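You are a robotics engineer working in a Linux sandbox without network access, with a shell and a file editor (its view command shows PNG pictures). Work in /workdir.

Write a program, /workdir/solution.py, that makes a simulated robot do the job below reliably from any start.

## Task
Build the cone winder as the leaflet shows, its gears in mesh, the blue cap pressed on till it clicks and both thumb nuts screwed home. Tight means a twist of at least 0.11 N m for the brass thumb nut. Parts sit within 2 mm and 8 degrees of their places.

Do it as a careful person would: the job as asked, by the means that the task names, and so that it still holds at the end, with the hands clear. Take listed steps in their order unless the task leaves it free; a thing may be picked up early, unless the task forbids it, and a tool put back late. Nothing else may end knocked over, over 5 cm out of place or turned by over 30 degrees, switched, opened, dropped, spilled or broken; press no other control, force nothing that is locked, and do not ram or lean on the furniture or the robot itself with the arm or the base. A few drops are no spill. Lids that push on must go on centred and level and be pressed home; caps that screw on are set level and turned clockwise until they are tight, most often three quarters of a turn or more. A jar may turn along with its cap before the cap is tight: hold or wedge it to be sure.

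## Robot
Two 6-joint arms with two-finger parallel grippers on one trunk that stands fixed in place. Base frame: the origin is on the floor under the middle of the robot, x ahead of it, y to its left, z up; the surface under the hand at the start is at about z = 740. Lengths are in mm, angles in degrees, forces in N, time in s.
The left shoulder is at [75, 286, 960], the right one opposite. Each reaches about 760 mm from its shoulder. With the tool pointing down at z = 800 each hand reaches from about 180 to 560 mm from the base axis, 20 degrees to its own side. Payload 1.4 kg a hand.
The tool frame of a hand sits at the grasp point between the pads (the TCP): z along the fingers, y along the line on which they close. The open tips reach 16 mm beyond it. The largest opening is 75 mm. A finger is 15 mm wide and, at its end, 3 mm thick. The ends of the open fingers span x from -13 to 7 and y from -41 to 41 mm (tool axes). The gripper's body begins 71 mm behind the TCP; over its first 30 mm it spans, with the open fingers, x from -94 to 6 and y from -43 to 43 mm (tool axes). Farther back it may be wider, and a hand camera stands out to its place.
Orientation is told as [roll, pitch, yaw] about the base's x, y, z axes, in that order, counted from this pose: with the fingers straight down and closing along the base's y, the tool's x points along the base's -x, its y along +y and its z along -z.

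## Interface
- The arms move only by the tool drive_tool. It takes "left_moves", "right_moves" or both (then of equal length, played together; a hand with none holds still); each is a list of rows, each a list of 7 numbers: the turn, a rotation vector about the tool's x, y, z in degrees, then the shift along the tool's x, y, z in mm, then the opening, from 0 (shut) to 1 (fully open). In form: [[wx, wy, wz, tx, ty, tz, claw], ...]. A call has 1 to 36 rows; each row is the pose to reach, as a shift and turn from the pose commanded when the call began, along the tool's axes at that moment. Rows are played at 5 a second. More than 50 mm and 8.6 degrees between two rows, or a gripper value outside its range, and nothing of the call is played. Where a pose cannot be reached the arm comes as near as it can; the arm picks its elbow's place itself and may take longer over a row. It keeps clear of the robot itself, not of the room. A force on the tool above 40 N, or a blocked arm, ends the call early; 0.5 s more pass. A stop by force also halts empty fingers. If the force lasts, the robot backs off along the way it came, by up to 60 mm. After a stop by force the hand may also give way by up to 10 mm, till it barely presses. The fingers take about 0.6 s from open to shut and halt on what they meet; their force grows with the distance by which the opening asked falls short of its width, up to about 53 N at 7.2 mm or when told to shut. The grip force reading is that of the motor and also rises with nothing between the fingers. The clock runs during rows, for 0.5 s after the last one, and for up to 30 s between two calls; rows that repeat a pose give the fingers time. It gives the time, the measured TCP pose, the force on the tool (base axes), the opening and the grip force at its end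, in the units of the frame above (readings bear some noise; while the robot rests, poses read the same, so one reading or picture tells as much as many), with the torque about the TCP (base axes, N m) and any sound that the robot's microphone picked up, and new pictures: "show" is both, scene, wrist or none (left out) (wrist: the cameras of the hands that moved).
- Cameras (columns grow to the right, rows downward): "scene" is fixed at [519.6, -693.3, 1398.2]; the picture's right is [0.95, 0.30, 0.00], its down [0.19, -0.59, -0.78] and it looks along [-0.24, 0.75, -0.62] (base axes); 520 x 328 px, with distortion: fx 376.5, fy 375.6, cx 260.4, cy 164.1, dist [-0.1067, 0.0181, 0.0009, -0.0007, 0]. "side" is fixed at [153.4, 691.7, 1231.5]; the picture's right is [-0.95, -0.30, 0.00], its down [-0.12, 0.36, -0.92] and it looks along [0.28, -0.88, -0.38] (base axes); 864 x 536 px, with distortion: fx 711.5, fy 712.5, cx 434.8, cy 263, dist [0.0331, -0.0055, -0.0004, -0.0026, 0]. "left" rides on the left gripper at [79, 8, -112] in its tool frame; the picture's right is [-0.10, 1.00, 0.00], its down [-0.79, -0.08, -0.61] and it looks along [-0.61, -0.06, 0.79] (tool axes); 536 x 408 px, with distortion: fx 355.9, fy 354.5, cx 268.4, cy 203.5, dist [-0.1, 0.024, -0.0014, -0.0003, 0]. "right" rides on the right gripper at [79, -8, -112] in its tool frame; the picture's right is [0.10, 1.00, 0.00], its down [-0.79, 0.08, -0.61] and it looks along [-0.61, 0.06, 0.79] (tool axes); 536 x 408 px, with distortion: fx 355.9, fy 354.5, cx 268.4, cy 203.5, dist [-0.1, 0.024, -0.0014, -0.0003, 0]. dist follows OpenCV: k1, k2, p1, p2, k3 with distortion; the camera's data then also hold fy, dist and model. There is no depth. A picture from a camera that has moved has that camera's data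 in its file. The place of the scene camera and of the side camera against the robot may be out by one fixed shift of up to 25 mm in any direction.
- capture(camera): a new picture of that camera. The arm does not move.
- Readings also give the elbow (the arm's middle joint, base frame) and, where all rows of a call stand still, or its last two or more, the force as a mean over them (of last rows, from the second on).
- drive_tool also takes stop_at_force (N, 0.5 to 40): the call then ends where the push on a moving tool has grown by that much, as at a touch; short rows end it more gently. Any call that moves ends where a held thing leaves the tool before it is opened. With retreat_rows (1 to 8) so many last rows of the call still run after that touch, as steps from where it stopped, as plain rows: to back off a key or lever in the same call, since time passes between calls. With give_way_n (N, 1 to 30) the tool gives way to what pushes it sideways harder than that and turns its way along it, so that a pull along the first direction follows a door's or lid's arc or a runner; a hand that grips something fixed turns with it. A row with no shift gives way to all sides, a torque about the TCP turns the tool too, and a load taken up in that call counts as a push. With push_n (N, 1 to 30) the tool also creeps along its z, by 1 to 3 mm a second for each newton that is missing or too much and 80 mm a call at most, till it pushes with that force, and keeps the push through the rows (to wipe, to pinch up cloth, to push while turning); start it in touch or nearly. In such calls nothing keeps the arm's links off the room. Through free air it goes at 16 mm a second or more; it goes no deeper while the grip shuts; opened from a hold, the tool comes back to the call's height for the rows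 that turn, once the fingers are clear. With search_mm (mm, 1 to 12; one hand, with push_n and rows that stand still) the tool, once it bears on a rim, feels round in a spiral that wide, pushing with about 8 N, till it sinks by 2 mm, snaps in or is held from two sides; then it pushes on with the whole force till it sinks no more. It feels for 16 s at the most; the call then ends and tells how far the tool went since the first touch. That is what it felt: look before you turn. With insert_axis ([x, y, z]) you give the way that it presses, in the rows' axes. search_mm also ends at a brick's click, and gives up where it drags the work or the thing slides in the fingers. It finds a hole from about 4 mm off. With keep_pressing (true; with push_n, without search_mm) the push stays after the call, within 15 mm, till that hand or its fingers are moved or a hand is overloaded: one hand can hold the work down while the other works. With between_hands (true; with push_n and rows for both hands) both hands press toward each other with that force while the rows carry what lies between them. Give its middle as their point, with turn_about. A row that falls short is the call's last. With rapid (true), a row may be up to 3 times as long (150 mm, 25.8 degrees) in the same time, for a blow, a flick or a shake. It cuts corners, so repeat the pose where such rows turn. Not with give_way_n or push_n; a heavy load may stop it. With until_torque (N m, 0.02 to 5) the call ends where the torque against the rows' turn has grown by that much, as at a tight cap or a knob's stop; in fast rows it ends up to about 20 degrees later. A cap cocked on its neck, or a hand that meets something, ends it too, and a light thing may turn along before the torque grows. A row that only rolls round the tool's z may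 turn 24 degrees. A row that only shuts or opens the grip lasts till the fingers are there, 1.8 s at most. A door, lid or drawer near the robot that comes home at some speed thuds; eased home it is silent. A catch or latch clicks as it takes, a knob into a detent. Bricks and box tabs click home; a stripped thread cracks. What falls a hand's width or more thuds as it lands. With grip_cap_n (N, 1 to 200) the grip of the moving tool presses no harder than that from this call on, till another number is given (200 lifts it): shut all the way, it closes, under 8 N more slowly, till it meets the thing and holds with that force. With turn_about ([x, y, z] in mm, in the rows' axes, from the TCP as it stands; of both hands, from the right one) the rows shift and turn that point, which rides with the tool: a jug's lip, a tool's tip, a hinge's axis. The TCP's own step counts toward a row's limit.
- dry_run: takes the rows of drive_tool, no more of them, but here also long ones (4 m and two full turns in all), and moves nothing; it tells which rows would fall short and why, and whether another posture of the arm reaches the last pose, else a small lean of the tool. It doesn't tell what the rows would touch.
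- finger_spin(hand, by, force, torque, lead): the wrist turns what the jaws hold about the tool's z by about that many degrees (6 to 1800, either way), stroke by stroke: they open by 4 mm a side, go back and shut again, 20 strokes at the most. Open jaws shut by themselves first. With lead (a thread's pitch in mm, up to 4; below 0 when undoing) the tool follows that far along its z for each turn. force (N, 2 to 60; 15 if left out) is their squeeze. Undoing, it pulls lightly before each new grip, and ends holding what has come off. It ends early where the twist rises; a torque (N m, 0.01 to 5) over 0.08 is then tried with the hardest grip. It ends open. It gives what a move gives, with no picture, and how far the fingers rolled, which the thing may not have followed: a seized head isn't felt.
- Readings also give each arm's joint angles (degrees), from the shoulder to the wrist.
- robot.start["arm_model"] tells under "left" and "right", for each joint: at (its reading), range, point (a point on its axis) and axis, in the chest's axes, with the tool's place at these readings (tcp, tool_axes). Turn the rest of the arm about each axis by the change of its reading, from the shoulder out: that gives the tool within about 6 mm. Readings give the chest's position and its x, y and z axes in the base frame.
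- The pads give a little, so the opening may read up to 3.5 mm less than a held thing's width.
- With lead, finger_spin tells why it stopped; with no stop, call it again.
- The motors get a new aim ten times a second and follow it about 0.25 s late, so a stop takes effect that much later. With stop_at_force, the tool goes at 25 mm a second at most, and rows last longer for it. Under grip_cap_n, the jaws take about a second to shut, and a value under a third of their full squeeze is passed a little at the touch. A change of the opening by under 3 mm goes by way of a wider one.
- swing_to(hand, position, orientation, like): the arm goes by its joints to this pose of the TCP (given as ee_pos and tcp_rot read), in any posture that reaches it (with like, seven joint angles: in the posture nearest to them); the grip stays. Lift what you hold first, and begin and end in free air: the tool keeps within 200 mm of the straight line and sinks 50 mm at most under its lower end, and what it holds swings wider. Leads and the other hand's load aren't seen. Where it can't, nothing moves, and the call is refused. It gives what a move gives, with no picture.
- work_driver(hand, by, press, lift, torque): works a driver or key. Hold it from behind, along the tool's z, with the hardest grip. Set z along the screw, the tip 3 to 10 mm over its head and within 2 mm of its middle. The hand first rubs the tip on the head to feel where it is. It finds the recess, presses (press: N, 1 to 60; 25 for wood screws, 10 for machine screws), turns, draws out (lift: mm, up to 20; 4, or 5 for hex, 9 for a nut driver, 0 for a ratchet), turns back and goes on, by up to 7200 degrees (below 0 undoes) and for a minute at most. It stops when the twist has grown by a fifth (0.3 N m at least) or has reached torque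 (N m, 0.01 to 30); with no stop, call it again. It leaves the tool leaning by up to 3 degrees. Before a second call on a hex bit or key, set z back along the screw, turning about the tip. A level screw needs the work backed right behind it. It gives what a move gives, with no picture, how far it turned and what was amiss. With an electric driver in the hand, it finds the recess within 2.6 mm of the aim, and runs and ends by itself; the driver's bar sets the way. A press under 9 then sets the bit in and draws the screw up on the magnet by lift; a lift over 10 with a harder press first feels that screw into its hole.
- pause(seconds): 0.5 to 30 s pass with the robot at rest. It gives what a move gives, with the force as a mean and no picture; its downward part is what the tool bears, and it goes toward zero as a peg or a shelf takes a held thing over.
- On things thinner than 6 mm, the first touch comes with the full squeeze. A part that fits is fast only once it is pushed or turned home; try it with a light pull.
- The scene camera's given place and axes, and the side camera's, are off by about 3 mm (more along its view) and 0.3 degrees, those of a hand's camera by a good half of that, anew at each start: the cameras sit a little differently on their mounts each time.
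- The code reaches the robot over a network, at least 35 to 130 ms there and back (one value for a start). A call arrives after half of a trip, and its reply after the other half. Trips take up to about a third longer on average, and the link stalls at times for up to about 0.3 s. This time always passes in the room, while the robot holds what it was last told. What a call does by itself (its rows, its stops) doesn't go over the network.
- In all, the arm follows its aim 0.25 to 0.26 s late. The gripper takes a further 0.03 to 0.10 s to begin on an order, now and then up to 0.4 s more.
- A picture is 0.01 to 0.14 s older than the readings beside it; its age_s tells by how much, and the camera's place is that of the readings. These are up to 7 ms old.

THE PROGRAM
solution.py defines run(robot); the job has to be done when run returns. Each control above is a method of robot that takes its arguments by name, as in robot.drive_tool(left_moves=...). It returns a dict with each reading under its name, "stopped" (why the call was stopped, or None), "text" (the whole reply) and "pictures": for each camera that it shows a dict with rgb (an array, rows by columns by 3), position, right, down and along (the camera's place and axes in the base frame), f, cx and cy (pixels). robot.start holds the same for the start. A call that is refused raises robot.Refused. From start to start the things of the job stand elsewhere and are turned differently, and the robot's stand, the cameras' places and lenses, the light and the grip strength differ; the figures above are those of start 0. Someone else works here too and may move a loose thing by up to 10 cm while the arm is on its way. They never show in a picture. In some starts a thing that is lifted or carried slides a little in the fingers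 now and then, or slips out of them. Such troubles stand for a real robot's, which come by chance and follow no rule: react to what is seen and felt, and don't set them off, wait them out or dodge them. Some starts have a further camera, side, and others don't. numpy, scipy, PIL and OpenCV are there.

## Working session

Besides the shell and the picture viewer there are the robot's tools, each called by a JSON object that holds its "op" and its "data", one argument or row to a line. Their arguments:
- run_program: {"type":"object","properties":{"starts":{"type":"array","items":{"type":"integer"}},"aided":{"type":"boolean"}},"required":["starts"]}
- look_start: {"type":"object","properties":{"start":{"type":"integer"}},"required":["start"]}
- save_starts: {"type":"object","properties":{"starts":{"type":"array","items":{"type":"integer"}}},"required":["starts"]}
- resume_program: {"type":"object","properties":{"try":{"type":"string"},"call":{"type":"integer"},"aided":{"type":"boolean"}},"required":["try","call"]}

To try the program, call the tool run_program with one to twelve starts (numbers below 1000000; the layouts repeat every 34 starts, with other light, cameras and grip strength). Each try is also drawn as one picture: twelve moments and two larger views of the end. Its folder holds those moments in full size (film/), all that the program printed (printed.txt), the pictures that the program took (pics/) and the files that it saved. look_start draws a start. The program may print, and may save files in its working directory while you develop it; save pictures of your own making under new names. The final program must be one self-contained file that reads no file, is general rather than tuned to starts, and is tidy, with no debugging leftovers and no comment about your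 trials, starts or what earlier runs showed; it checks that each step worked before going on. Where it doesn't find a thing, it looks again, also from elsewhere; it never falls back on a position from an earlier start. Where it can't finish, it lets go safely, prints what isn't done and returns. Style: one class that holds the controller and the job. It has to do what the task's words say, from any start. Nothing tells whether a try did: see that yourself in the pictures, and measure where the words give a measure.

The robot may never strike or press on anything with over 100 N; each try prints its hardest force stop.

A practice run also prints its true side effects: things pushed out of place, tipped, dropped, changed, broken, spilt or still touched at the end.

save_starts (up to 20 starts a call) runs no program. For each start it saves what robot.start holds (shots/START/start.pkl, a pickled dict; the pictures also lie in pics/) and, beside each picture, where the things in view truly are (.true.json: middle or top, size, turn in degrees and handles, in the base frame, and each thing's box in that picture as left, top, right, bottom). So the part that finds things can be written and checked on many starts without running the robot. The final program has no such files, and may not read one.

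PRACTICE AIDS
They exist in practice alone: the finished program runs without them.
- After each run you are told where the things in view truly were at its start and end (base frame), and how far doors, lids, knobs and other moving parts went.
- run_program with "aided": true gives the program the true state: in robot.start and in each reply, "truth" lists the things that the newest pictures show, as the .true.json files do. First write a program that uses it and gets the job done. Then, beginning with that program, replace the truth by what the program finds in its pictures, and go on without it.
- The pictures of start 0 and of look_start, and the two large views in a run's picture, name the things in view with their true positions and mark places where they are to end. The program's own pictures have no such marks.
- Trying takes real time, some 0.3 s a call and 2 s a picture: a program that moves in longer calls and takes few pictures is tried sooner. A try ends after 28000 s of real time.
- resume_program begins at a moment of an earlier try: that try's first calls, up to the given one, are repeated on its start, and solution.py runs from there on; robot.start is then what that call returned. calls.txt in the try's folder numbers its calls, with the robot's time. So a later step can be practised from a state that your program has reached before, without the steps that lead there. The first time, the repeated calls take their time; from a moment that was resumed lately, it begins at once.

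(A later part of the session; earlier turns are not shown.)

```bash
cd /workdir; sed -n 546,822p dev/src/e_job.py
```

```text
            if part.pose is None and not self.survey(parts) and part.pose is not None:
                self.examine(part)
        if part.pose is None:
            self.search_round(part, place + (25, 25))
        if part.pose is None:
            raise Trouble(f"the {part.kind.name} wasn't found", 6)
        if np.linalg.norm(part.pose[:2, 3] - place) > 15:
            part.tried = []

    def search_round(self, part, place):
        """Look round a place for a part that may have fallen, and examine what seems to be it."""
        examined = []
        for step in ((0, 0), (-110, 0), (110, 0), (-50, 170), (-50, -170), (-210, 0), (70, 170), (70, -170)):
            middle = np.clip(place + step, *np.transpose(BENCH))
            view = self.overlook([*middle, TABLE], 250)
            grounds = [(middle, (130, 150), TABLE), (self.base[:2, 3], (60, 105), TABLE + PLATE)]
            sightings = search_fallen(view, part.kind, grounds, known_scene(view, self.standing()))
            self.note("sightings", [(s.pose[:3, 3].round().tolist(), round(lean_of(s.pose)), round(s.score, 2)) for s in sightings[:3]], self.true_of(part.kind))
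            for sighting in [sighting for sighting in sightings if sighting.score > 0.36][:6]:
                core = carry(sighting.pose, part.kind.fall.core)
                if all(np.linalg.norm(core - other) > 25 for other in examined):
                    examined.append(core)
                    part.pose = sighting.pose
                    self.examine(part)
                    if part.pose is not None:
                        return

    def examine(self, part):
        """Look closely, from above and at a slant, how a part rests near its supposed place, if it is there at all."""
        kind, core = part.kind, carry(part.pose, part.kind.fall.core)
        view = self.overlook(core, 170)
        grounds = [(core[:2], (35, 35), level) for level in (TABLE, TABLE + PLATE)]
        guesses = [guess for guess in search_fallen(view, kind, grounds, known_scene(view, self.standing(part)))
                   if guess.score > 0.28][:15]
        if guesses:
            part.pose = guesses[0].pose
            view = self.overlook(carry(part.pose, kind.fall.core), 130, 25)
            scene = known_scene(view, self.standing(part))
        part.pose, most = None, 0
        for guess in guesses:
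            spread = guess.spread + spread_of(2, 2, 1.5, 3, 3, 3)
            check = judge(view, kind, fit(view, kind.model, guess.pose, spread, (8, 5, 3, 2), scene.hulls), scene)
            stands = lean_of(check.pose) < UPRIGHT
            evidence = (guess.evidence + check.evidence) * (1.15 if stands else 1)
            if guess.score + check.score > 0.72 and evidence > most:
                part.pose = upright([*check.pose[:2, 3], guess.level], yaw_of(check.pose)) if stands else check.pose
                most = evidence
                self.note("  guess", check.pose[:3, 3], lean_of(guess.pose), lean_of(check.pose), guess.score, check.score, evidence)
        self.note("examined", len(guesses), part.pose is not None, self.true_of(kind))

    # ------------------------------------------------------------ taking a part

    def opening_at(self, tool, part, grip):
        """The opening that leaves the fingers the most room, both to a part between them and to the things around."""
        return max((min(grip.width + spare, WIDEST) for spare in (14, 18, 22)),
                   key=lambda gap: min((gap - grip.width) / 2, self.clearance(tool[None], gap, but=part, floor=0)[0]))

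    def reach_for(self, part, seat):
        """Bring an open hand over a loose part, in a way that suits its seat. Returns the plan."""
        kind = part.kind
        for _ in range(4):
            plan = self.plan(part, seat)
            self.note("plan", kind.name, plan.arm.side, plan.tilt, plan.first, plan.last, plan.cost)
            self.note("  righting", plan.grip.at[2], plan.grip.below, lean_of(part.pose)) if not plan.mounts else None
            if plan.cost > 100:
                raise Trouble(f"no hand can take the {kind.name} to its place", 4)
            part.tried.append(plan)
            target = grip_pose(plan.grip, part.pose, plan.first, plan.tilt)
            over = raised(target, rise_over(kind, plan.grip, part.pose) + 25)
            opening = self.opening_at(target, part, plan.grip)
            self.travel(plan.arm, self.vantage(plan.arm, over, part.pose[:3, 3], opening), opening)
            view = self.look(plan.arm)
            before, part.last_place, part.pose = part.pose, part.pose[:2, 3], self.locate(view, part)
            if part.pose is None:
                break
            twist = wrap(yaw_of(part.pose) - yaw_of(before), seat.period) if seat.period and plan.mounts else 0.0
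            moved = max(np.linalg.norm(offset(before, part.pose)[:2]), self.see_neighbours(view, part))
            if abs(twist) < 11 and moved < 8 and lean_of(inverse(before) @ part.pose) < 5:
                plan.first += twist if plan.grip.yaws else 0.0
                return plan
            part.tried.pop()
        raise Trouble(f"the {kind.name} isn't where it was")

    @staticmethod
    def hold(arm, part, grip, pose, support=0.5):
        """Count a part as held, at a pose in the tool's frame."""
        arm.held = Record(part=part, grip=grip, pose=pose, taken=pose, support=support, sag=arm.sag)

    def pick(self, part, seat):
        """Take a loose part and lift it a little. Returns the plan."""
        plan, kind = self.reach_for(part, seat), part.kind
        arm, target = plan.arm, grip_pose(plan.grip, part.pose, plan.first, plan.tilt)
        over = raised(target, rise_over(kind, plan.grip, part.pose) + 8)
        self.travel(arm, over)
        self.settle(arm, over, 2.5)
        part.handled = True
        self.glide(arm, raised(target, 2), step=8)
        self.glide(arm, target)
        self.settle(arm, target, 1.5)
        view = self.look(arm)
        priors = [frame((*step, 0)) @ part.pose for step in ((0, 0), *(2.5 * circle(4)))]
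        spread = spread_of(2, 2, 0.7, 0.2, 0.2, 2) + depth_spread(view, part.pose, 1.5)
        found = best_fit(view, kind.model, priors, spread, (6, 4, 2.5, 2), self.blockers(part))
        self.note("at grip", found.support, offset(view.tool, grip_pose(plan.grip, found.pose, plan.first, plan.tilt)))
        if found.support < 0.25:
            raise Trouble(f"the {kind.name} isn't between the fingers")
        part.pose = found.pose
        self.grasp(arm, 0)
        self.hold(arm, part, plan.grip, squeezed(inverse(view.tool) @ part.pose, plan.grip), found.support)
        self.settle(arm, raised(true_tool(arm), 20), 4)
        slid = self.see_held(self.look(arm))
        if slid is None or slid > 4:
            raise Trouble(f"the {kind.name} slid in the fingers")
        return plan

    # ------------------------------------------------------------ setting a part

    @staticmethod
    def load(arm):
        """The pose of the part that an arm holds."""
        return true_tool(arm) @ arm.held.pose

    @staticmethod
    def tool_at(arm, pose, height=None):
        """The tool's pose that holds its part at a pose, or over it at a height above the table."""
        return raised(pose, 0 if height is None else TABLE + height - pose[2, 3]) @ inverse(arm.held.pose)

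    def bring(self, plan, seat):
        """Carry the held part over its seat. Returns the pose there that suits the hand best."""
        arm, goal = plan.arm, seat.pose
        twist = wrap(plan.last - heading_of(self.tool_at(arm, goal)))
        goal = goal @ upright(yaw=twist - wrap(twist, seat.period) if seat.period else twist)
        over = self.tool_at(arm, goal, seat.top + 14)
        vantage = self.vantage(arm, over, [goal[0, 3] + 25, goal[1, 3], TABLE + PLATE], arm.gap)
        if np.linalg.norm(offset(over, vantage)[:3]) > 35:
            self.travel(arm, vantage)
            self.see_held(self.look(arm))
        self.travel(arm, over)
        if self.see_held(self.look(arm)) is None and self.see_held(self.look(arm)) is None:
            raise Trouble(f"the {arm.held.part.kind.name} can't be made out in the fingers")
        return goal

    def lower(self, arm, goal, height, step=6.0, **options):
        """Move the held part along the upright through a pose to a height. Returns the height that it reached."""
        start = self.load(arm)[2, 3] - TABLE
        levels = np.linspace(start, height, int(abs(height - start) / step) + 2)
        levels = (*levels[1:-1], (levels[-2] + 2 * height) / 3, height)
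        self.trace(arm, [self.tool_at(arm, goal, level) for level in levels], touching=True, **options)
        self.note("  lowered to", height, offset(raised(goal, TABLE + height - goal[2, 3]), self.load(arm)), self.reply[arm.side + "_force"], arm.gap)
        return self.load(arm)[2, 3] - TABLE

    def push(self, arm, goal, height, step=6.0):
        """Lower the held part to a height, aiming deeper while friction holds it up. Returns the height reached."""
        for deeper in (1, 7, 14):
            reached = self.lower(arm, goal, height - deeper, step)
            if reached < height + 1.5:
                break
        return reached

    def wiggle(self, arm, goal, height, twist):
        """Press the held part toward a height, circling round a pose and twisting to and fro."""
        poses = [frame((*(2.5 * step), 0)) @ goal @ upright(yaw=twist * step[1]) for step in circle(12 if twist else 8)]
        self.trace(arm, [self.tool_at(arm, pose, height) for pose in (*poses, goal)], touching=True)

    def work_down(self, arm, goal, height):
        """Push a part with a square hole down to a height, and wiggle it where it jams."""
        for _ in range(3):
            if self.push(arm, goal, height) < height + 5:
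                return
            self.wiggle(arm, goal, height - 5, 6)
        raise Trouble(f"the {arm.held.part.kind.name} jams above its seat")

    def find_hole(self, arm, goal, top, catch=2.2, depth=7.0, twists=(0,)):
        """Feel for a tip with the held part's hole. After each miss, slide across where the tip is then most likely.

        Returns the goal with the twist at which the part went on.
        """
        spots = table_grid((0, 0), (6, 6), 0.5) * [1, 1, 0]
        near = np.exp(-np.square(spots[:, None] - spots).sum(2) / (catch ** 2 + 2))
        odds = np.outer([0.25 if twist else 1 for twist in twists], (1 + np.square(spots).sum(1) / 8) ** -2.5)
        outward = turn([0, 0, heading_of(true_tool(arm))])[:, 0]
        skid = np.clip((tilt_of(true_tool(arm)) - 15) / 4, 0, 7)
        for attempt in range(10 + 2 * len(twists)):
            row, column = np.unravel_index(np.argmax(odds @ near), odds.shape)
            drag, twisted = (7 - skid) * (attempt > 0), goal @ upright(yaw=twists[row])
            aimed = frame(spots[column] - outward * (0.2 * skid + 0.35 * drag)) @ twisted
            self.settle(arm, self.tool_at(arm, aimed, top + 4), 1.5)
            self.trace(arm, [self.tool_at(arm, aimed, top + height) for height in (1, -1.5, -2.5)], touching=True)
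            first = offset(goal, self.load(arm))[:2]
            self.trace(arm, [self.tool_at(arm, frame(outward * drag * share) @ aimed, top - reach)
                             for share, reach in zip(np.linspace(0, 1, 6), (5, 7, 8, 9, 9, 9))], touching=True)
            last, sunk = offset(goal, self.load(arm))[:2], TABLE + top - self.load(arm)[2, 3]
            self.note("  hole", attempt, twists[row], first, last, sunk)
            if 1 < sunk < depth / 2:
                self.wiggle(arm, frame((*last, 0)) @ twisted, top - 12, 1.5 * max(twists))
                last, sunk = offset(goal, self.load(arm))[:2], TABLE + top - self.load(arm)[2, 3]
                self.note("  rubbed", last, sunk)
            if sunk > depth / 2 and np.linalg.norm(last) < 6:
                return twisted
            if sunk < -8:
                break
            way = np.linspace(first, last, 8)
            odds[row] *= 1 - 0.85 * np.exp(-np.square(np.square(spots[:, None, :2] - way).sum(2).min(1) / catch ** 2))
            self.lower(arm, aimed, top + 8)
            if attempt % 2:
                self.see_held(self.look(arm), thorough=attempt % 4 == 3)
        raise Trouble(f"the {arm.held.part.kind.name} didn't find its place")

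    def let_go(self, arm, pose, spare=9):
        """Open the fingers round a part that is to rest at a pose, and rise clear of it."""
        held, part = arm.held, arm.held.part
        arm.held, arm.sag, part.pose, part.last_place = None, held.sag, pose, pose[:2, 3]
        self.grasp(arm, min(held.grip.width + spare, WIDEST))
        self.glide(arm, raised(true_tool(arm), rise_over(part.kind, held.grip, pose) + 12))

    def set_down(self, arm):
        """Put the held part on a free spot of the table nearby, as upright as the hand can tilt it."""
        held, part, now = arm.held, arm.held.part, self.load(arm)
        kind, options = part.kind, []
        spots = np.r_[[[*now[:2, 3], TABLE]], table_grid(self.base[:2, 3] - (75, 15), (135, 225), 30)]
        bearings = np.degrees(np.arctan2(*(spots[:, :2] - arm.points[0, :2]).T[::-1]))
        headings = np.r_[np.full(len(spots), heading_of(true_tool(arm))), bearings, bearings - 60, bearings + 60]
        needed = tilt_of(inverse(held.pose))
        margins = np.array([-9, -5, 0, 4, 8, 14, 25])
        for tilt in np.unique(np.clip(needed, TILT_RANGE[0] + margins, TILT_RANGE[1] - margins)):
            axes = (hand_pose((0, 0, 0), 0, tilt) @ held.pose)[:3, :3]
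            resting, left = frame((0, 0, -lowest_point(kind.model, axes)), axes), abs(needed - tilt)
            goals = np.array([upright(spot, heading) @ resting for spot, heading in zip([*spots] * 4, headings)])
            tools = goals @ inverse(held.pose)
            cost = (np.linalg.norm(goals[:, :2, 3] - now[:2, 3], axis=1) / 40 + np.abs(headings - headings[0]) / 60
                    + toppling(kind, left) + strain(arm, tools) + strain(arm, frame((0, 0, 40)) @ tools) / 2
                    + crowding(self.clearance(frame((0, 0, 10)) @ tools, arm.gap + 20, held, floor=5) - 10))
            if left > kind.fall.tips_at:
                again = np.array([hand_pose(tool[:3, 3], heading, TILT_RANGE[int(needed < 0)])
                                  for tool, heading in zip(frame((0, 0, 15)) @ tools, headings)])
                cost += np.minimum(strain(arm, again) + crowding(self.clearance(again, WIDEST, floor=0) - 10), 30)
            options.append((cost.min(), goals[np.argmin(cost)]))
        cost, goal = min(options, key=lambda option: option[0])
        self.note("set down", goal[:3, 3], needed, lean_of(goal), heading_of(self.tool_at(arm, goal)), cost)
        if np.abs(offset(raised(goal, now[2, 3] - goal[2, 3]), now)).max() > 3 or now[2, 3] > goal[2, 3] + 30:
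            self.travel(arm, self.tool_at(arm, raised(goal, 25)))
            self.see_held(self.look(arm))
            axes = (self.load(arm) if lean_of(goal) > UPRIGHT else goal)[:3, :3]
            goal = frame((*goal[:2, 3], TABLE - lowest_point(kind.model, axes)), axes)
        self.lower(arm, goal, goal[2, 3] - TABLE - 5)
        self.let_go(arm, goal, 20)
        if lean_of(goal) > UPRIGHT / 2:
            self.examine(part)

    def seat(self, shaft, height, yaw=0.0, period=0, drop=0.0, sinks=0.0, gear=None):
        """A place on a shaft, or on the square of a gear there.

        period is the turn after which a part fits again, drop how far above its place it may be let go,
        and sinks how far it is screwed down from there.
        """
        pose = self.base @ upright((*shaft.at, height), yaw)
        return Record(pose=pose, yaw=yaw_of(pose), period=period, top=shaft.top, drop=drop, sinks=sinks, gear=gear)

    def part(self, kind):
        return next(part for part in self.parts if part.kind is kind)

    def free_hands(self):
        """After a mishap, set down what is held and rise clear of the work."""
        for arm in self.arms:
            if arm.held:
                self.set_down(arm)
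            elif not arm.parked:
                self.grasp(arm, min(max(arm.opening, arm.gap + 9, 25), WIDEST))
                self.glide(arm, self.reachable_over(arm, true_tool(arm), true_tool(arm)[2, 3] + 40))
                if "robot's body" in self.reply["text"]:
                    self.glide(arm, frame((60, 0, 15)) @ true_tool(arm))

    def persist(self, action, tries):
        """Do something, and begin again with free hands after a mishap."""
        used = 0
        while True:
            try:
```

```bash
cd /workdir; cat dev/hook.py dev/x16.py dev/build.py; tail -30 runs/039_start123/calls.txt | cut -c1-200; grep -n -i "force\|stopp" runs/039_start127/calls.txt | cut -c1-250 | head
```

```text
import pickle, time, os, traceback, base64, zlib
np.set_printoptions(precision=1, suppress=True, linewidth=200)


RESUME = None


class Proxy:
    def __init__(s, robot, owner):
        s.r, s.o, s.start, s.Refused, s.n, s.log = robot, owner, robot.start, robot.Refused, 0, []
        s.drop = None

    def __getattr__(s, name):
        def call(**kw):
            s.o.flush()
            key = [k for k in kw if k.endswith('_moves')]
            if name == 'drive_tool' and s.drop is not None and len(kw[key[0]]) > 4:
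                rows = [list(r) for r in kw[key[0]]]; k = int(s.drop * len(rows)); s.drop = None
                rows = rows[:k + 3]; gap = s.o.reply[key[0][:-5] + 'finger_gap']
                for r in rows[k:]: r[6] = min(1, (gap + 10) / 75)
                s.r.drive_tool(**{key[0]: rows}); s.n += 1; s.log.append(('injected', {}, {}))
                r = s.r.drive_tool(**{key[0]: [[0] * 7] * 3}); r['stopped'] = 'left the tool'
                s.o.note('  INJECTED at row', k, r[key[0][:-5] + 'ee_pos'])
            else:
                r = getattr(s.r, name)(**kw)
            s.n += 1
            s.log.append((name, kw, r))
            if 'truth' in r: s.o.truth = r['truth']
            if 'time' in r:
                s.o.t = r['time']
                extra = [l for l in r['text'].split('\n') if not l.startswith(('time', 'left_', 'right_', 'chest', 'left joints', 'right joints', 'truth'))]
                extra = [l[:110] for l in extra if not l.startswith('stops so far')]
                if extra or r.get('stopped'): s.o.note('  ROBOT', extra)
            return r
        return call


class Dev(WinderBuilder):
    def __init__(s, robot):
        s.pending, s.count, s.t, s.truth, s.t0 = None, 0, 0, [], time.time()
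        s.file = open('log.txt', 'w'); s.views = []
        if RESUME:
            s.robot = Proxy(robot, s); s.restore('/workdir/runs/%s/ck_%s.pkl' % RESUME); s.reply = robot.start
        else:
            super().__init__(Proxy(robot, s))

    def note(s, *things):
        text = ' '.join('%.2f' % t if isinstance(t, (float, np.floating)) else str(t) for t in things)
        s.file.write('[%d %.0f/%.0f] %s\n' % (s.robot.n, s.t, time.time() - s.t0, text)); s.file.flush()

    def look(s, arm, *a, **k):
        v = super().look(arm, *a, **k)
        s.count += 1; s.pending = v; v.call = len(s.robot.log) - 1; f = getattr(v, 'base_fit', None)
        s.note('  look', s.count, arm.side[0], v.tool[:3, 3], 'h%.1f t%.1f' % (heading_of(v.tool), tilt_of(v.tool)),
               *(('base', v.on_base, f.support, int(f.count), offset(s.base, f.pose), 'sd', np.sqrt(np.diag(f.spread))[:3]) if f else ()))
        return v

    def flush(s):
        v, s.pending = s.pending, None
        if v is None: return
        s.views.append(dict(n=s.count, call=v.call, lens=v.lens, eye=v.eye, tool=v.tool, gap=v.gap, side=v.arm.side, on_base=v.on_base, base=s.base, truth=s.truth, blockers=v.blockers,
            parts=[(p.kind.name, p.pose) for p in s.parts], held=(v.arm.held.part.kind.name, v.tool @ v.arm.held.pose) if v.arm.held else None))
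        im = cv2.resize(v.smooth, None, fx=2, fy=2, interpolation=cv2.INTER_CUBIC)
        im = np.clip(255 * (np.maximum(im, 0) / 255.) ** .7, 0, 255).astype(np.uint8)
        things = [(m, p, (0, 255, 255)) for m, p in s.standing()]
        if v.arm.held: things.append((v.arm.held.part.kind.model, v.tool @ v.arm.held.pose, (255, 0, 255)))
        for m, p, col in things:
            others = [h for mm, pp, _ in things if pp is not p for h in placed(mm.hulls, pp)]
            for u in sight(v, m, p, others).pixels: cv2.circle(im, tuple(np.int32(np.round(u * 2 + .5))), 1, col, -1)
        im = np.ascontiguousarray(im[::-1, ::-1, ::-1]); cv2.putText(im, str(s.count), (5, 30), 0, 1, (0, 0, 255), 2)
        cv2.imwrite('v%03d.jpg' % s.count, im)

    def true_of(s, kind):
        key = {'small gear': 'small', 'brass gear': 'brass g', 'large gear': 'large', 'crank': 'crank', 'cone plate': 'cone p', 'blue cap': 'blue', 'cone': 'winding', 'thumb nut': 'brass t', 'yarn guide': 'yarn'}[kind.name]
        return 'T' + ';'.join('%d,%d,%d y%d t%d f%d' % (*t['centre'], t['yaw'], t['tilt'], t['foot_top_z'][0]) for t in s.truth if t['name'].startswith(key))

    def checkpoint(s, name):
        state = {k: v for k, v in s.__dict__.items() if k not in ('robot', 'file', 'pending', 'reply', 't0', 'truth', 'views') and not callable(v)}
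        state = {k: v for k, v in state.items() if k not in ('steps', 'begin', 'bring', 'screw_home')}
        kinds = [p.kind for p in s.parts]; state['calls'] = s.robot.n
        for p in s.parts: p.kind = None
        pickle.dump(state, open('ck_%s.pkl' % name, 'wb'))
        for p, k in zip(s.parts, kinds): p.kind = k
        s.note('CHECKPOINT', name)

    def restore(s, path):
        s.__dict__.update(pickle.load(open(path, 'rb')))
        for p, k in zip(s.parts, KINDS): p.kind = k
        s.robot.n = s.calls if 'calls' in s.__dict__ else 0



def run(robot):
    w = Dev(robot)
    try:
        experiment(w)
    except Exception:
        print(traceback.format_exc()[-500:]); w.note(traceback.format_exc())
    w.flush()
    pickle.dump((robot.start, w.robot.log), open('log.pkl', 'wb'))
    pickle.dump(w.views, open('views.pkl', 'wb'))
def experiment(w):
    steps, begin = w.steps, w.begin
    def wrapped():
        def one(name, step):
            def go():
                w.note('STEP', name); step(); w.checkpoint(name.replace(' ', '_'))
            return go
        return {name: one(name, step) for name, step in steps().items()}
    def begun():
        begin(); w.checkpoint('survey')
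    w.steps, w.begin = wrapped, begun
    w.build()
    print('end', w.t)
import glob,sys,re
def source(dev=None):
    s=''.join(open(f).read() for f in sorted(glob.glob('/workdir/dev/src/*.py')))
    if dev=='final':
        s=s.replace('    def note(self, *things):\n        pass\n\n','')
        s=''.join(l for l in s.splitlines(True) if not l.strip().startswith('self.note(') and 'view.base_fit' not in l)
        assert 'note' not in s and 'true_of' not in s
        compile(s,'solution.py','exec')
    elif dev: s+='\n\n'+open('/workdir/dev/hook.py').read()+'\n\n'+open('/workdir/dev/'+dev).read()
    return s
if __name__=='__main__':
    open('/workdir/solution.py','w').write(source(*sys.argv[1:]))
296 527.0 s drive_tool
297 527.8 s drive_tool
298 532.0 s drive_tool
299 532.1 s capture
300 533.7 s drive_tool
301 538.4 s drive_tool
302 539.6 s drive_tool
303 544.0 s drive_tool
304 544.1 s capture
305 545.8 s drive_tool
306 550.2 s drive_tool
307 551.6 s drive_tool
308 555.8 s drive_tool
309 555.9 s capture
310 557.5 s drive_tool
311 562.2 s drive_tool
312 563.0 s drive_tool
313 566.8 s drive_tool
314 566.9 s capture
315 568.5 s drive_tool
316 569.6 s drive_tool
317 570.9 s drive_tool
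318 571.9 s drive_tool
319 572.0 s capture
320 573.5 s drive_tool
321 591.0 s drive_tool
322 592.6 s drive_tool
323 602.1 s drive_tool
324 603.8 s drive_tool
325 615.7 s drive_tool
```

View /workdir/runs/039_start123/film.png

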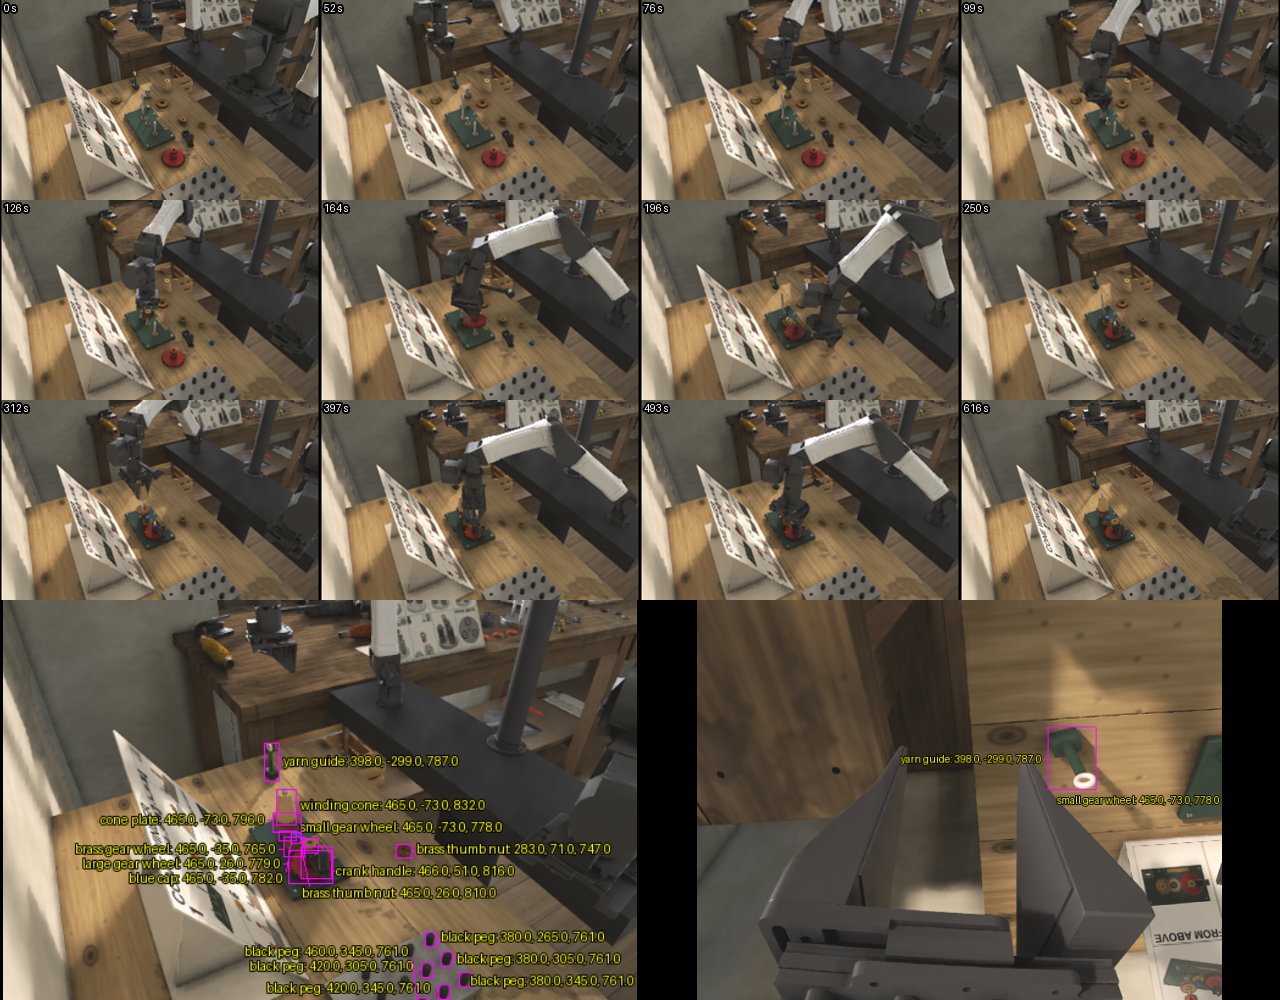

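```bash
cd /workdir/dev; python build.py x16.py; head -40 ../runs/039_start123/calls.txt | tr '\n' ';'
```

```text
1 2.0 s drive_tool;2 3.6 s drive_tool;3 3.7 s capture;4 10.0 s drive_tool;5 13.1 s drive_tool;6 13.2 s capture;7 35.4 s drive_tool;8 35.5 s capture;9 45.6 s drive_tool;10 47.6 s drive_tool;11 47.7 s capture;12 51.6 s drive_tool;13 51.7 s capture;14 54.3 s drive_tool;15 54.4 s capture;16 57.8 s drive_tool;17 60.2 s drive_tool;18 60.3 s capture;19 63.0 s drive_tool;20 63.2 s capture;21 66.9 s drive_tool;22 69.9 s drive_tool;23 70.0 s capture;24 74.2 s drive_tool;25 74.3 s capture;26 76.0 s drive_tool;27 77.8 s drive_tool;28 78.9 s drive_tool;29 79.8 s drive_tool;30 80.9 s drive_tool;31 81.9 s drive_tool;32 82.0 s capture;33 83.1 s drive_tool;34 84.3 s drive_tool;35 84.4 s capture;36 87.9 s drive_tool;37 87.9 s capture;38 89.0 s drive_tool;39 90.0 s drive_tool;40 91.2 s drive_tool;
```

{"op": "run_program", "data": {
  "starts": [123,127],
  "aided": true
}}

```text
start 123: the program ran to its end; ended at 648 s after 354 calls; force stops 0; side effects: none; picture: runs/040_start123/film.png
truly, at the start (base frame, mm): large gear wheel middle [460.0, 147.0, 763.0], turned -69.0 degrees; brass gear wheel middle [517.0, -247.0, 749.0], turned -104.0 degrees; small gear wheel middle [380.0, -205.0, 762.0], turned -76.0 degrees; crank handle middle [368.0, 100.0, 766.0], turned -105.0 degrees; cone plate middle [349.0, -125.0, 746.0], turned -83.0 degrees; winding cone middle [276.0, -207.0, 770.0], turned -55.0 degrees; yarn guide middle [398.0, -299.0, 787.0], turned -76.0 degrees; brass thumb nut middle [283.0, 71.0, 747.0], turned -70.0 degrees; brass thumb nut middle [330.0, 8.0, 747.0], turned -70.0 degrees; blue cap middle [303.0,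 159.0, 747.0], turned -60.0 degrees; black peg middle [380.0, 305.0, 761.0], turned -90.0 degrees; black peg middle [380.0, 265.0, 761.0], turned -90.0 degrees; black peg middle [380.0, 345.0, 761.0], turned -90.0 degrees; black peg middle [420.0, 305.0, 761.0], turned -90.0 degrees; black peg middle [420.0, 265.0, 761.0], turned -90.0 degrees; black peg middle [420.0, 345.0, 761.0], turned -90.0 degrees
truly, at the end (base frame, mm): large gear wheel middle [465.0, 26.0, 779.0], turned -89.0 degrees; brass gear wheel middle [465.0, -35.0, 765.0], turned -55.0 degrees; small gear wheel middle [465.0, -73.0, 778.0], turned -78.0 degrees; crank handle middle [465.0, 51.0, 816.0], turned -89.0 degrees; cone plate middle [465.0, -73.0, 796.0], turned -78.0 degrees; winding cone middle [465.0, -73.0, 832.0], turned 173.0 degrees; yarn guide middle [398.0, -299.0, 787.0], turned -76.0 degrees; brass thumb nut middle [283.0, 71.0, 747.0], turned -70.0 degrees; brass thumb nut middle [465.0, 26.0, 810.0], turned -65.0 degrees; blue cap middle [465.0, -35.0, 782.0], turned 5.0 degrees; black peg middle [380.0, 345.0, 761.0], turned -90.0 degrees; black peg middle [380.0, 305.0, 761.0], turned -90.0 degrees; black peg middle [420.0, 345.0, 761.0], turned -90.0 degrees; black peg middle [380.0, 265.0, 761.0], turned -90.0 degrees; black peg middle [420.0, 305.0, 761.0], turned -90.0 degrees; black peg middle [460.0, 345.0, 761.0], turned -90.0 degrees
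Stopped, as no hand can take the thumb nut to its place. Not done: nut over the cone, yarn guide, crank's turn.
end 648.3

start 127: the program ran to its end; ended at 1080 s after 650 calls; force stops 0; side effects: none; picture: runs/040_start127/film.png
truly, at the start (base frame, mm): large gear wheel middle [587.0, 165.0, 763.0], turned -91.0 degrees; brass gear wheel middle [591.0, -239.0, 749.0], turned -73.0 degrees; small gear wheel middle [501.0, -168.0, 762.0], turned -95.0 degrees; crank handle middle [474.0, 120.0, 766.0], turned -104.0 degrees; cone plate middle [402.0, -66.0, 746.0], turned -68.0 degrees; winding cone middle [366.0, -189.0, 770.0], turned -118.0 degrees; yarn guide middle [414.0, -260.0, 787.0], turned -88.0 degrees; brass thumb nut middle [416.0, 84.0, 747.0], turned -100.0 degrees; brass thumb nut middle [427.0, 25.0, 747.0], turned -116.0 degrees; blue cap middle [369.0, 115.0, 747.0], turned -84.0 degrees; black peg middle [480.0, 345.0, 761.0], turned -90.0 degrees; black peg middle [480.0, 305.0, 761.0], turned -90.0 degrees; black peg middle [520.0, 345.0, 761.0], turned -90.0 degrees; black peg middle [480.0, 265.0, 761.0], turned -90.0 degrees; black peg middle [520.0, 305.0, 761.0], turned -90.0 degrees; black peg middle [560.0, 345.0, 761.0], turned -90.0 degrees
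truly, at the end (base frame, mm): large gear wheel middle [565.0, 26.0, 779.0], turned -90.0 degrees; brass gear wheel middle [565.0, -34.0, 765.0], turned -30.0 degrees; small gear wheel middle [565.0, -72.0, 778.0], turned -91.0 degrees; crank handle middle [565.0, 51.0, 816.0], turned -89.0 degrees; cone plate middle [565.0, -72.0, 796.0], turned 2.0 degrees; winding cone middle [565.0, -72.0, 832.0], turned -90.0 degrees; yarn guide middle [523.0, -114.0, 801.0], turned -91.0 degrees; brass thumb nut middle [565.0, -73.0, 870.0], turned -89.0 degrees; brass thumb nut middle [565.0, 26.0, 810.0], turned -120.0 degrees; blue cap middle [565.0, -35.0, 782.0], turned -90.0 degrees; black peg middle [480.0, 345.0, 761.0], turned -90.0 degrees; black peg middle [480.0, 305.0, 761.0], turned -90.0 degrees; black peg middle [480.0, 265.0, 761.0], turned -90.0 degrees; black peg middle [520.0, 345.0, 761.0], turned -90.0 degrees; black peg middle [520.0, 305.0, 761.0], turned -90.0 degrees; black peg middle [520.0, 265.0, 761.0], turned -90.0 degrees
end 1079.8
```

```bash
cd /workdir; grep -n "plan\|STEP\|TROUBLE\|located" runs/040_start123/log.txt | cut -c1-220 | tail -40; grep -n "def strain" -A28 dev/src/d_arms.py; grep -n "def crowding" -A8 dev/src/*.py; grep -n "TRUNK\|SURROUNDINGS" -A3 dev/src/[a-d]*.py
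```

```text
11:[23 66/78] STEP small gear
12:[23 66/80] plan small gear right 15.00 0.00 0.00 1.02
14:[25 71/84] located small gear 0.63 [ 0.1 -0.4 -0.3 -0.  -0.  -0.6] T380,-205,762 y-76 t0 f740
15:[25 71/84] located cone plate 0.62 [ 1.  -1.1 -0.2 -0.   0.  -0.3] T349,-125,746 y-83 t0 f740
16:[25 71/84] located yarn guide 0.68 [-0.  -1.1 -0.2  0.1 -0.1 -0.2] T398,-299,787 y-76 t0 f740
29:[45 96/112] STEP brass gear
30:[45 96/114] plan brass gear right 10.00 12.00 65.74 2.19
32:[48 104/121] located brass gear 0.71 [ 0.9  0.1 -0.1 -0.   0.   0. ] T517,-247,749 y-104 t0 f740
46:[68 128/151] STEP large gear
47:[68 128/153] plan large gear left 15.00 0.00 -2.97 0.67
49:[71 138/161] located large gear 0.63 [ 0.8  0.7 -0.1  0.1  0.1 -0.2] T460,147,763 y-69 t0 f740
50:[71 138/163] plan large gear left 15.00 0.00 -20.74 0.83
52:[72 138/165] located large gear 0.69 [-0.   0.1  0.1  0.   0.   0. ] T460,147,763 y-69 t0 f740
66:[95 167/203] STEP crank
70:[100 178/220] plan crank left 10.00 -12.00 3.41 0.27
72:[103 182/226] located crank 0.59 [ 1.  -0.8  0.5  0.   0.1  0.1] T368,100,766 y-105 t0 f740
73:[103 182/226] located thumb nut 0.58 [ 0.2  0.3 -0.6  0.  -0.   0. ] T283,71,747 y-70 t0 f740;330,8,747 y-70 t0 f740
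89:[124 206/255] STEP blue cap
90:[124 206/257] plan blue cap left 0.00 0.00 66.00 4.39
92:[126 213/262] located blue cap 0.73 [ 0.8 -0.7 -0.2  0.  -0.   0. ] T303,159,747 y-60 t0 f740
108:[147 237/294] STEP cone plate
112:[152 253/314] plan cone plate right 25.00 30.00 35.29 1.53
114:[154 257/318] located cone plate 0.56 [-0.1  0.2  0.  -0.1  0.2  0. ] T349,-125,746 y-83 t0 f740
131:[177 283/354] STEP cone
132:[177 283/355] plan cone right 0.00 48.00 -84.00 7.51
134:[180 289/362] located cone 0.59 [ 1.6 -0.3 -3.   0.2 -0.3  0. ] T276,-207,770 y-55 t0 f740
147:[201 318/402] STEP nut over the crank
148:[201 318/416] plan thumb nut left 15.00 0.00 0.00 0.31
150:[204 340/432] located thumb nut 0.65 [-0.7  0.2  1.  -0.1 -0.  -0. ] T283,71,747 y-70 t0 f740;330,8,747 y-70 t0 f740
226:[349 607/765] STEP nut over the cone
227:[349 607/783] plan thumb nut right 35.00 12.00 12.00 204.00
229:[349 607/783] TROUBLE no hand can take the thumb nut to its place
230:[351 627/801] plan thumb nut right 35.00 12.00 12.00 204.00
232:[351 627/801] TROUBLE no hand can take the thumb nut to its place
233:[353 637/815] plan thumb nut right 35.00 12.00 12.00 204.00
235:[353 637/815] TROUBLE no hand can take the thumb nut to its place
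236:[353 637/815] TROUBLE no hand can take the thumb nut to its place
112:def strain(arm, poses):
113-    """For each pose, a cost that grows near full stretch, full fold or a joint's end; above 100 it is out of reach."""
114-    joints = aim(arm, poses)
115-    points = forward(arm, joints)[1]
116-    full = np.linalg.norm(np.diff(arm.points[1:4], axis=0), axis=1).sum()
117-    stretch = np.linalg.norm(points[..., 3, :] - points[..., 1, :], axis=-1) / full
118-    room = np.minimum(joints - arm.limits[:, 0], arm.limits[:, 1] - joints).min(-1)
119-    missed = np.abs(offset(true_tool(arm, joints, 0.0), poses)).max(-1) > 0.5
120-    return (np.interp(stretch, (0.9, 0.96, 0.985, 0.99), (0, 1, 5, 200)) + np.interp(room, (3, 5, 15), (200, 3, 0))
121-            + np.interp(joints[..., 2], (138, 144, 148), (0, 4, 200)) + 200 * missed)
122-
123-
124-def between(start, end, step_mm=45.0, step_deg=8.0):
125-    """Evenly spaced poses from after start up to end."""
126-    step = offset(start, end)
127-    count = max(1, int(np.ceil(max(np.linalg.norm(step[:3]) / step_mm, np.linalg.norm(step[3:]) / step_deg))))
128-    return [nudge(start, step * k / count) for k in range(1, count + 1)]
129-
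130-
131-def joint_path(arm, stops, fineness=1):
132-    """Joint readings that lead through poses, in steps of a row or a part of it."""
133-    joints = aim(arm, np.array(stops))
134-    path = [joints[0]]
135-    for first, last, start, end in zip(joints, joints[1:], stops, stops[1:]):
136-        count = int(max(np.abs(last - first).max() / 7, np.linalg.norm(offset(start, end)[:3]) / 35)) + 1
137-        path.extend(np.linspace(first, last, fineness * count + 1)[1:])
138-    return np.array(path)
139-
140-
dev/src/c_models.py:198:def crowding(room):
dev/src/c_models.py-199-    """A cost that grows as the room round the hand shrinks; above 100 it doesn't fit."""
dev/src/c_models.py-200-    return np.interp(room, (-3, 0, 2, 5, 12), (200, 30, 8, 2.5, 0))
dev/src/c_models.py-201-
dev/src/c_models.py-202-
dev/src/c_models.py-203-def toppling(kind, lean):
dev/src/c_models.py-204-    """A cost for letting a part go at a lean."""
dev/src/c_models.py-205-    return np.interp(lean, (0, kind.fall.tips_at / 2, kind.fall.tips_at, 90, 100, 180), (0, 2, 32, 30, 46, 75))
dev/src/c_models.py-206-
dev/src/c_models.py:122:TRUNK = shape(block(120, 435, 0, 882, at=(52, 0)), drum(60, 882, 1400),
dev/src/c_models.py-123-              *[drum(75, 882, 1020, at=(75, y)) for y in (-286, 286)])
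dev/src/c_models.py:124:SURROUNDINGS = shape(block(105, 200, 0, 43, at=(0, 480)),
dev/src/c_models.py-125-                     *[block(100, 400, 0, high, at=(235 + 0.85 * high, 0)) for high in (20, 60, 100, 140)])
dev/src/c_models.py-126-
dev/src/c_models.py-127-
```

```bash
cd /workdir; cat dev/src/d_arms.py; cat dev/planall.py; cat dev/lib.py
```

```text
# ---------------------------------------------------------------- the arms

JOINTS = [0, 1, 3, 4, 5, 6]
FRICTION = np.array([0.22, 0.65, 0.55, 0.4, 0.3, 0.27])
MOST_SAG = 2.5
LINK_MASSES = np.array([0, 1.2, 1.0, 0.45, 0.4, 0.7])
# The errors of an arm, as mean and spread: joint zeros, sag per N m, backlash, the tool's seat,
# the arm's own place, and a last small error that changes with the posture.
ERROR_MEAN = np.r_[np.zeros(6), 0, 0, 0, 0.6, 0.2, 0, -0.2, 0, 0, 0, -0.1, -0.05, np.zeros(15)]
LOCAL_SPREAD = np.r_[[0.5] * 3, [0.12] * 3]
ERROR_SPREAD = np.r_[[2.0] * 6, 0.01, 0.1, 0.15, 0.4, 0.4, 0.01, 0.12, 0.03, 0.05, 0.05, 0.1, 0.1,
                     [0.8] * 3, [0.2] * 3, 20, 20, 1.5, LOCAL_SPREAD]


def read_pose(reply, side):
    axes = Rotation.from_euler("xyz", reply[side + "_tcp_rot"], degrees=True).as_matrix()
    return frame(reply[side + "_ee_pos"], axes @ FINGERS_DOWN)


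def camera_pose(picture):
    return frame(picture["position"], np.c_[picture["right"], picture["down"], picture["along"]])


def make_arm(start, side):
    model = start["arm_model"][side]
    points, axes = np.array(model["point"])[JOINTS], np.array(model["axis"])[JOINTS]
    axes /= np.linalg.norm(axes, axis=1)[:, None]
    twists = np.zeros((6, 4, 4))
    twists[:, :3, :3] = np.cross(np.eye(3), axes[:, None])
    twists[:, :3, 3] = np.cross(points, axes)
    reading = read_pose(start, side)
    mount = inverse(reading) @ camera_pose(start["pictures"][side])
    return Record(side=side, outward=1 if side == "left" else -1, points=points, axes=axes, twists=twists,
                  chest=frame(start["chest position"], np.transpose(start["chest axes"])),
                  zero=np.array(model["at"])[JOINTS], limits=np.array(model["range"])[JOINTS],
                  flange=frame(model["tcp"], np.transpose(model["tool_axes"])), given_mount=mount, mount=mount,
                  joints=np.array(model["at"])[JOINTS], command=reading, sides=np.zeros(6), sag=np.zeros(6),
                  opening=WIDEST, gap=WIDEST, errors=ERROR_MEAN.copy(), spread=spread_of(*ERROR_SPREAD),
                  last_look=np.zeros(6), calibrated=False, parked=False, held=None)


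def forward(arm, joints):
    """The tool's pose for joint angles (or arrays of them), with the joints' places and axes."""
    motion = np.broadcast_to(arm.chest, np.shape(joints)[:-1] + (4, 4))
    angles = np.radians(joints - arm.zero)[..., None, None]
    points, axes = [], []
    for k, twist in enumerate(arm.twists):
        points.append(motion[..., :3, :3] @ arm.points[k] + motion[..., :3, 3])
        axes.append(motion[..., :3, :3] @ arm.axes[k])
        angle = angles[..., k, :, :]
        motion = motion @ (np.eye(4) + np.sin(angle) * twist + (1 - np.cos(angle)) * (twist @ twist))
    return motion @ arm.flange, np.stack(points, -2), np.stack(axes, -2)


def solve(arm, poses, joints=None):
    """Joint angles that bring the tool to the poses, or as near as it gets."""
    if joints is None:
        place = poses[..., :2, 3] - arm.points[0, :2]
        bearing = np.degrees(np.arctan2(place[..., 1], place[..., 0]))
        roll = wrap(bearing - np.degrees(np.arctan2(-poses[..., 0, 1], poses[..., 1, 1])))
        joints = np.stack(np.broadcast_arrays(-arm.outward * bearing, 35.0, 90.0, 35.0, 90.0, -arm.outward * roll), -1)
    for _ in range(25):
        tools, points, axes = forward(arm, joints)
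        miss = offset(tools, poses) * [1, 1, 1, 4, 4, 4]
        if np.abs(miss).max() < 0.005:
            break
        slope = np.concatenate([np.radians(np.cross(axes, tools[..., None, :3, 3] - points)), 4 * axes], -1)
        step = np.linalg.solve(slope @ np.swapaxes(slope, -1, -2) + 0.01 * np.eye(6), slope @ miss[..., None])[..., 0]
        joints = joints + step * 20 / np.maximum(np.abs(step).max(-1, keepdims=True), 20)
        joints[..., 2] = np.maximum(joints[..., 2], 18)
    return joints


def weight_torques(arm, joints):
    tools, points, axes = forward(arm, joints)
    middles = points.copy()
    middles[..., 1:3, :] = (points[..., 1:3, :] + points[..., 2:4, :]) / 2
    middles[..., 3:5, :] = points[..., 4:6, :]
    middles[..., 5, :] = (tools @ [-35, 0, -110, 1])[..., :3]
    borne = np.triu(np.ones((6, 6))) * LINK_MASSES
    levers = borne @ middles - borne.sum(1)[:, None] * points
    return (axes * np.cross(levers, [0, 0, -9.81e-3])).sum(-1)


def small_motions(steps):
    poses = np.zeros(steps.shape[:-1] + (4, 4)) + np.eye(4)
    cross = np.cross(np.eye(3), np.radians(steps[..., None, 3:]))
    poses[..., :3, :3] += cross + cross @ cross / 2
    poses[..., :3, 3] = steps[..., :3]
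    return poses


def true_tool(arm, joints=None, sides=None, errors=None):
    """Where the tool truly is when the joints read so, after moving toward these sides."""
    joints = arm.joints if joints is None else joints
    sides = arm.sides if sides is None else sides
    errors = arm.errors if errors is None else errors
    bent = joints + errors[..., :6] + errors[..., 6:12] * weight_torques(arm, joints) + errors[..., 12:18] * sides
    tools = forward(arm, bent)[0] @ small_motions(errors[..., 18:24] + errors[..., 27:33])
    tools[..., :3, 3] += errors[..., 24:27]
    return tools


def aim(arm, poses, sides=0.0, joints=None):
    """The joint readings at which the tool truly has the poses."""
    joints = solve(arm, poses, joints)
    for _ in range(2):
        joints = solve(arm, poses @ inverse(true_tool(arm, joints, sides)) @ forward(arm, joints)[0], joints)
    return joints


def strain(arm, poses):
    """For each pose, a cost that grows near full stretch, full fold or a joint's end; above 100 it is out of reach."""
    joints = aim(arm, poses)
    points = forward(arm, joints)[1]
    full = np.linalg.norm(np.diff(arm.points[1:4], axis=0), axis=1).sum()
    stretch = np.linalg.norm(points[..., 3, :] - points[..., 1, :], axis=-1) / full
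    room = np.minimum(joints - arm.limits[:, 0], arm.limits[:, 1] - joints).min(-1)
    missed = np.abs(offset(true_tool(arm, joints, 0.0), poses)).max(-1) > 0.5
    return (np.interp(stretch, (0.9, 0.96, 0.985, 0.99), (0, 1, 5, 200)) + np.interp(room, (3, 5, 15), (200, 3, 0))
            + np.interp(joints[..., 2], (138, 144, 148), (0, 4, 200)) + 200 * missed)


def between(start, end, step_mm=45.0, step_deg=8.0):
    """Evenly spaced poses from after start up to end."""
    step = offset(start, end)
    count = max(1, int(np.ceil(max(np.linalg.norm(step[:3]) / step_mm, np.linalg.norm(step[3:]) / step_deg))))
    return [nudge(start, step * k / count) for k in range(1, count + 1)]


def joint_path(arm, stops, fineness=1):
    """Joint readings that lead through poses, in steps of a row or a part of it."""
    joints = aim(arm, np.array(stops))
    path = [joints[0]]
    for first, last, start, end in zip(joints, joints[1:], stops, stops[1:]):
        count = int(max(np.abs(last - first).max() / 7, np.linalg.norm(offset(start, end)[:3]) / 35)) + 1
        path.extend(np.linspace(first, last, fineness * count + 1)[1:])


from cal3 import *
import sys,time
class R: pass
def world(s):
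    r=R(); r.start=load(s); w=WinderBuilder(r); w.base=upright((*ORIGIN[s],740)); T=[t for t in truth(s) if t['name'] in KINDS]
    for p in w.parts:
        t=next(t for t in T if KINDS[t['name']] is p.kind); T.remove(t); p.pose=truepose(t)
    return w
def assembled(w):
    nuts=[(LEFT_SHAFT,63.2),(SPINDLE,123.5)]
    for p in w.parts:
        k=p.kind
        if k is GUIDE: continue
        sh,h=nuts.pop() if k is NUT else {'small gear':(SPINDLE,16),'brass gear':(MIDDLE_SHAFT,16),'large gear':(LEFT_SHAFT,16),'crank':(LEFT_SHAFT,50),'blue cap':(MIDDLE_SHAFT,36),'cone plate':(SPINDLE,50),'cone':(SPINDLE,62)}[k.name]
        p.pose=w.seat(sh.at,h,0,-90).pose
import build,numpy as np
open('/workdir/dev/_sol.py','w').write(build.source())
from _sol import *
from common import load,truth,save,tile,camR,pickle
from base import rpy
np.set_printoptions(precision=2,suppress=True,linewidth=170)
KINDS={'small gear wheel':SMALL_GEAR,'brass gear wheel':BRASS_GEAR,'large gear wheel':LARGE_GEAR,'crank handle':CRANK,'cone plate':CONE_PLATE,'blue cap':CAP,'winding cone':CONE,'brass thumb nut':NUT,'yarn guide':GUIDE}
def truepose(t):
    p=upright(np.r_[t['centre'][:2],t['foot_top_z'][0]],t['yaw']+(10 if t['name'][:7]=='brass g' else 0))
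    return p@frame((24,0,0)) if t['name']=='crank handle' else p
def canvas(view,z=2):
    im=cv2.resize(view.smooth,None,fx=z,fy=z,interpolation=cv2.INTER_CUBIC); return np.clip(255*(np.maximum(im,0)/255.)**.75,0,255).astype(np.uint8)
def dots(im,view,model,pose,z=2,blockers=(),col=(0,255,255)):
    px=sight(view,model,pose,blockers).pixels
    for u in px: cv2.circle(im,tuple(np.int32(np.round((u+.5)*z-.5))),1 if z>2 else 0,col,-1)
    return px
def startview(d,h):
    p=d['pictures'][h]; tool=frame(d[h+'_ee_pos'],rpy(d[h+'_tcp_rot']))
    return make_view(p,frame(p['position'],camR(p).T),placed(hand_hulls(75),tool))
```

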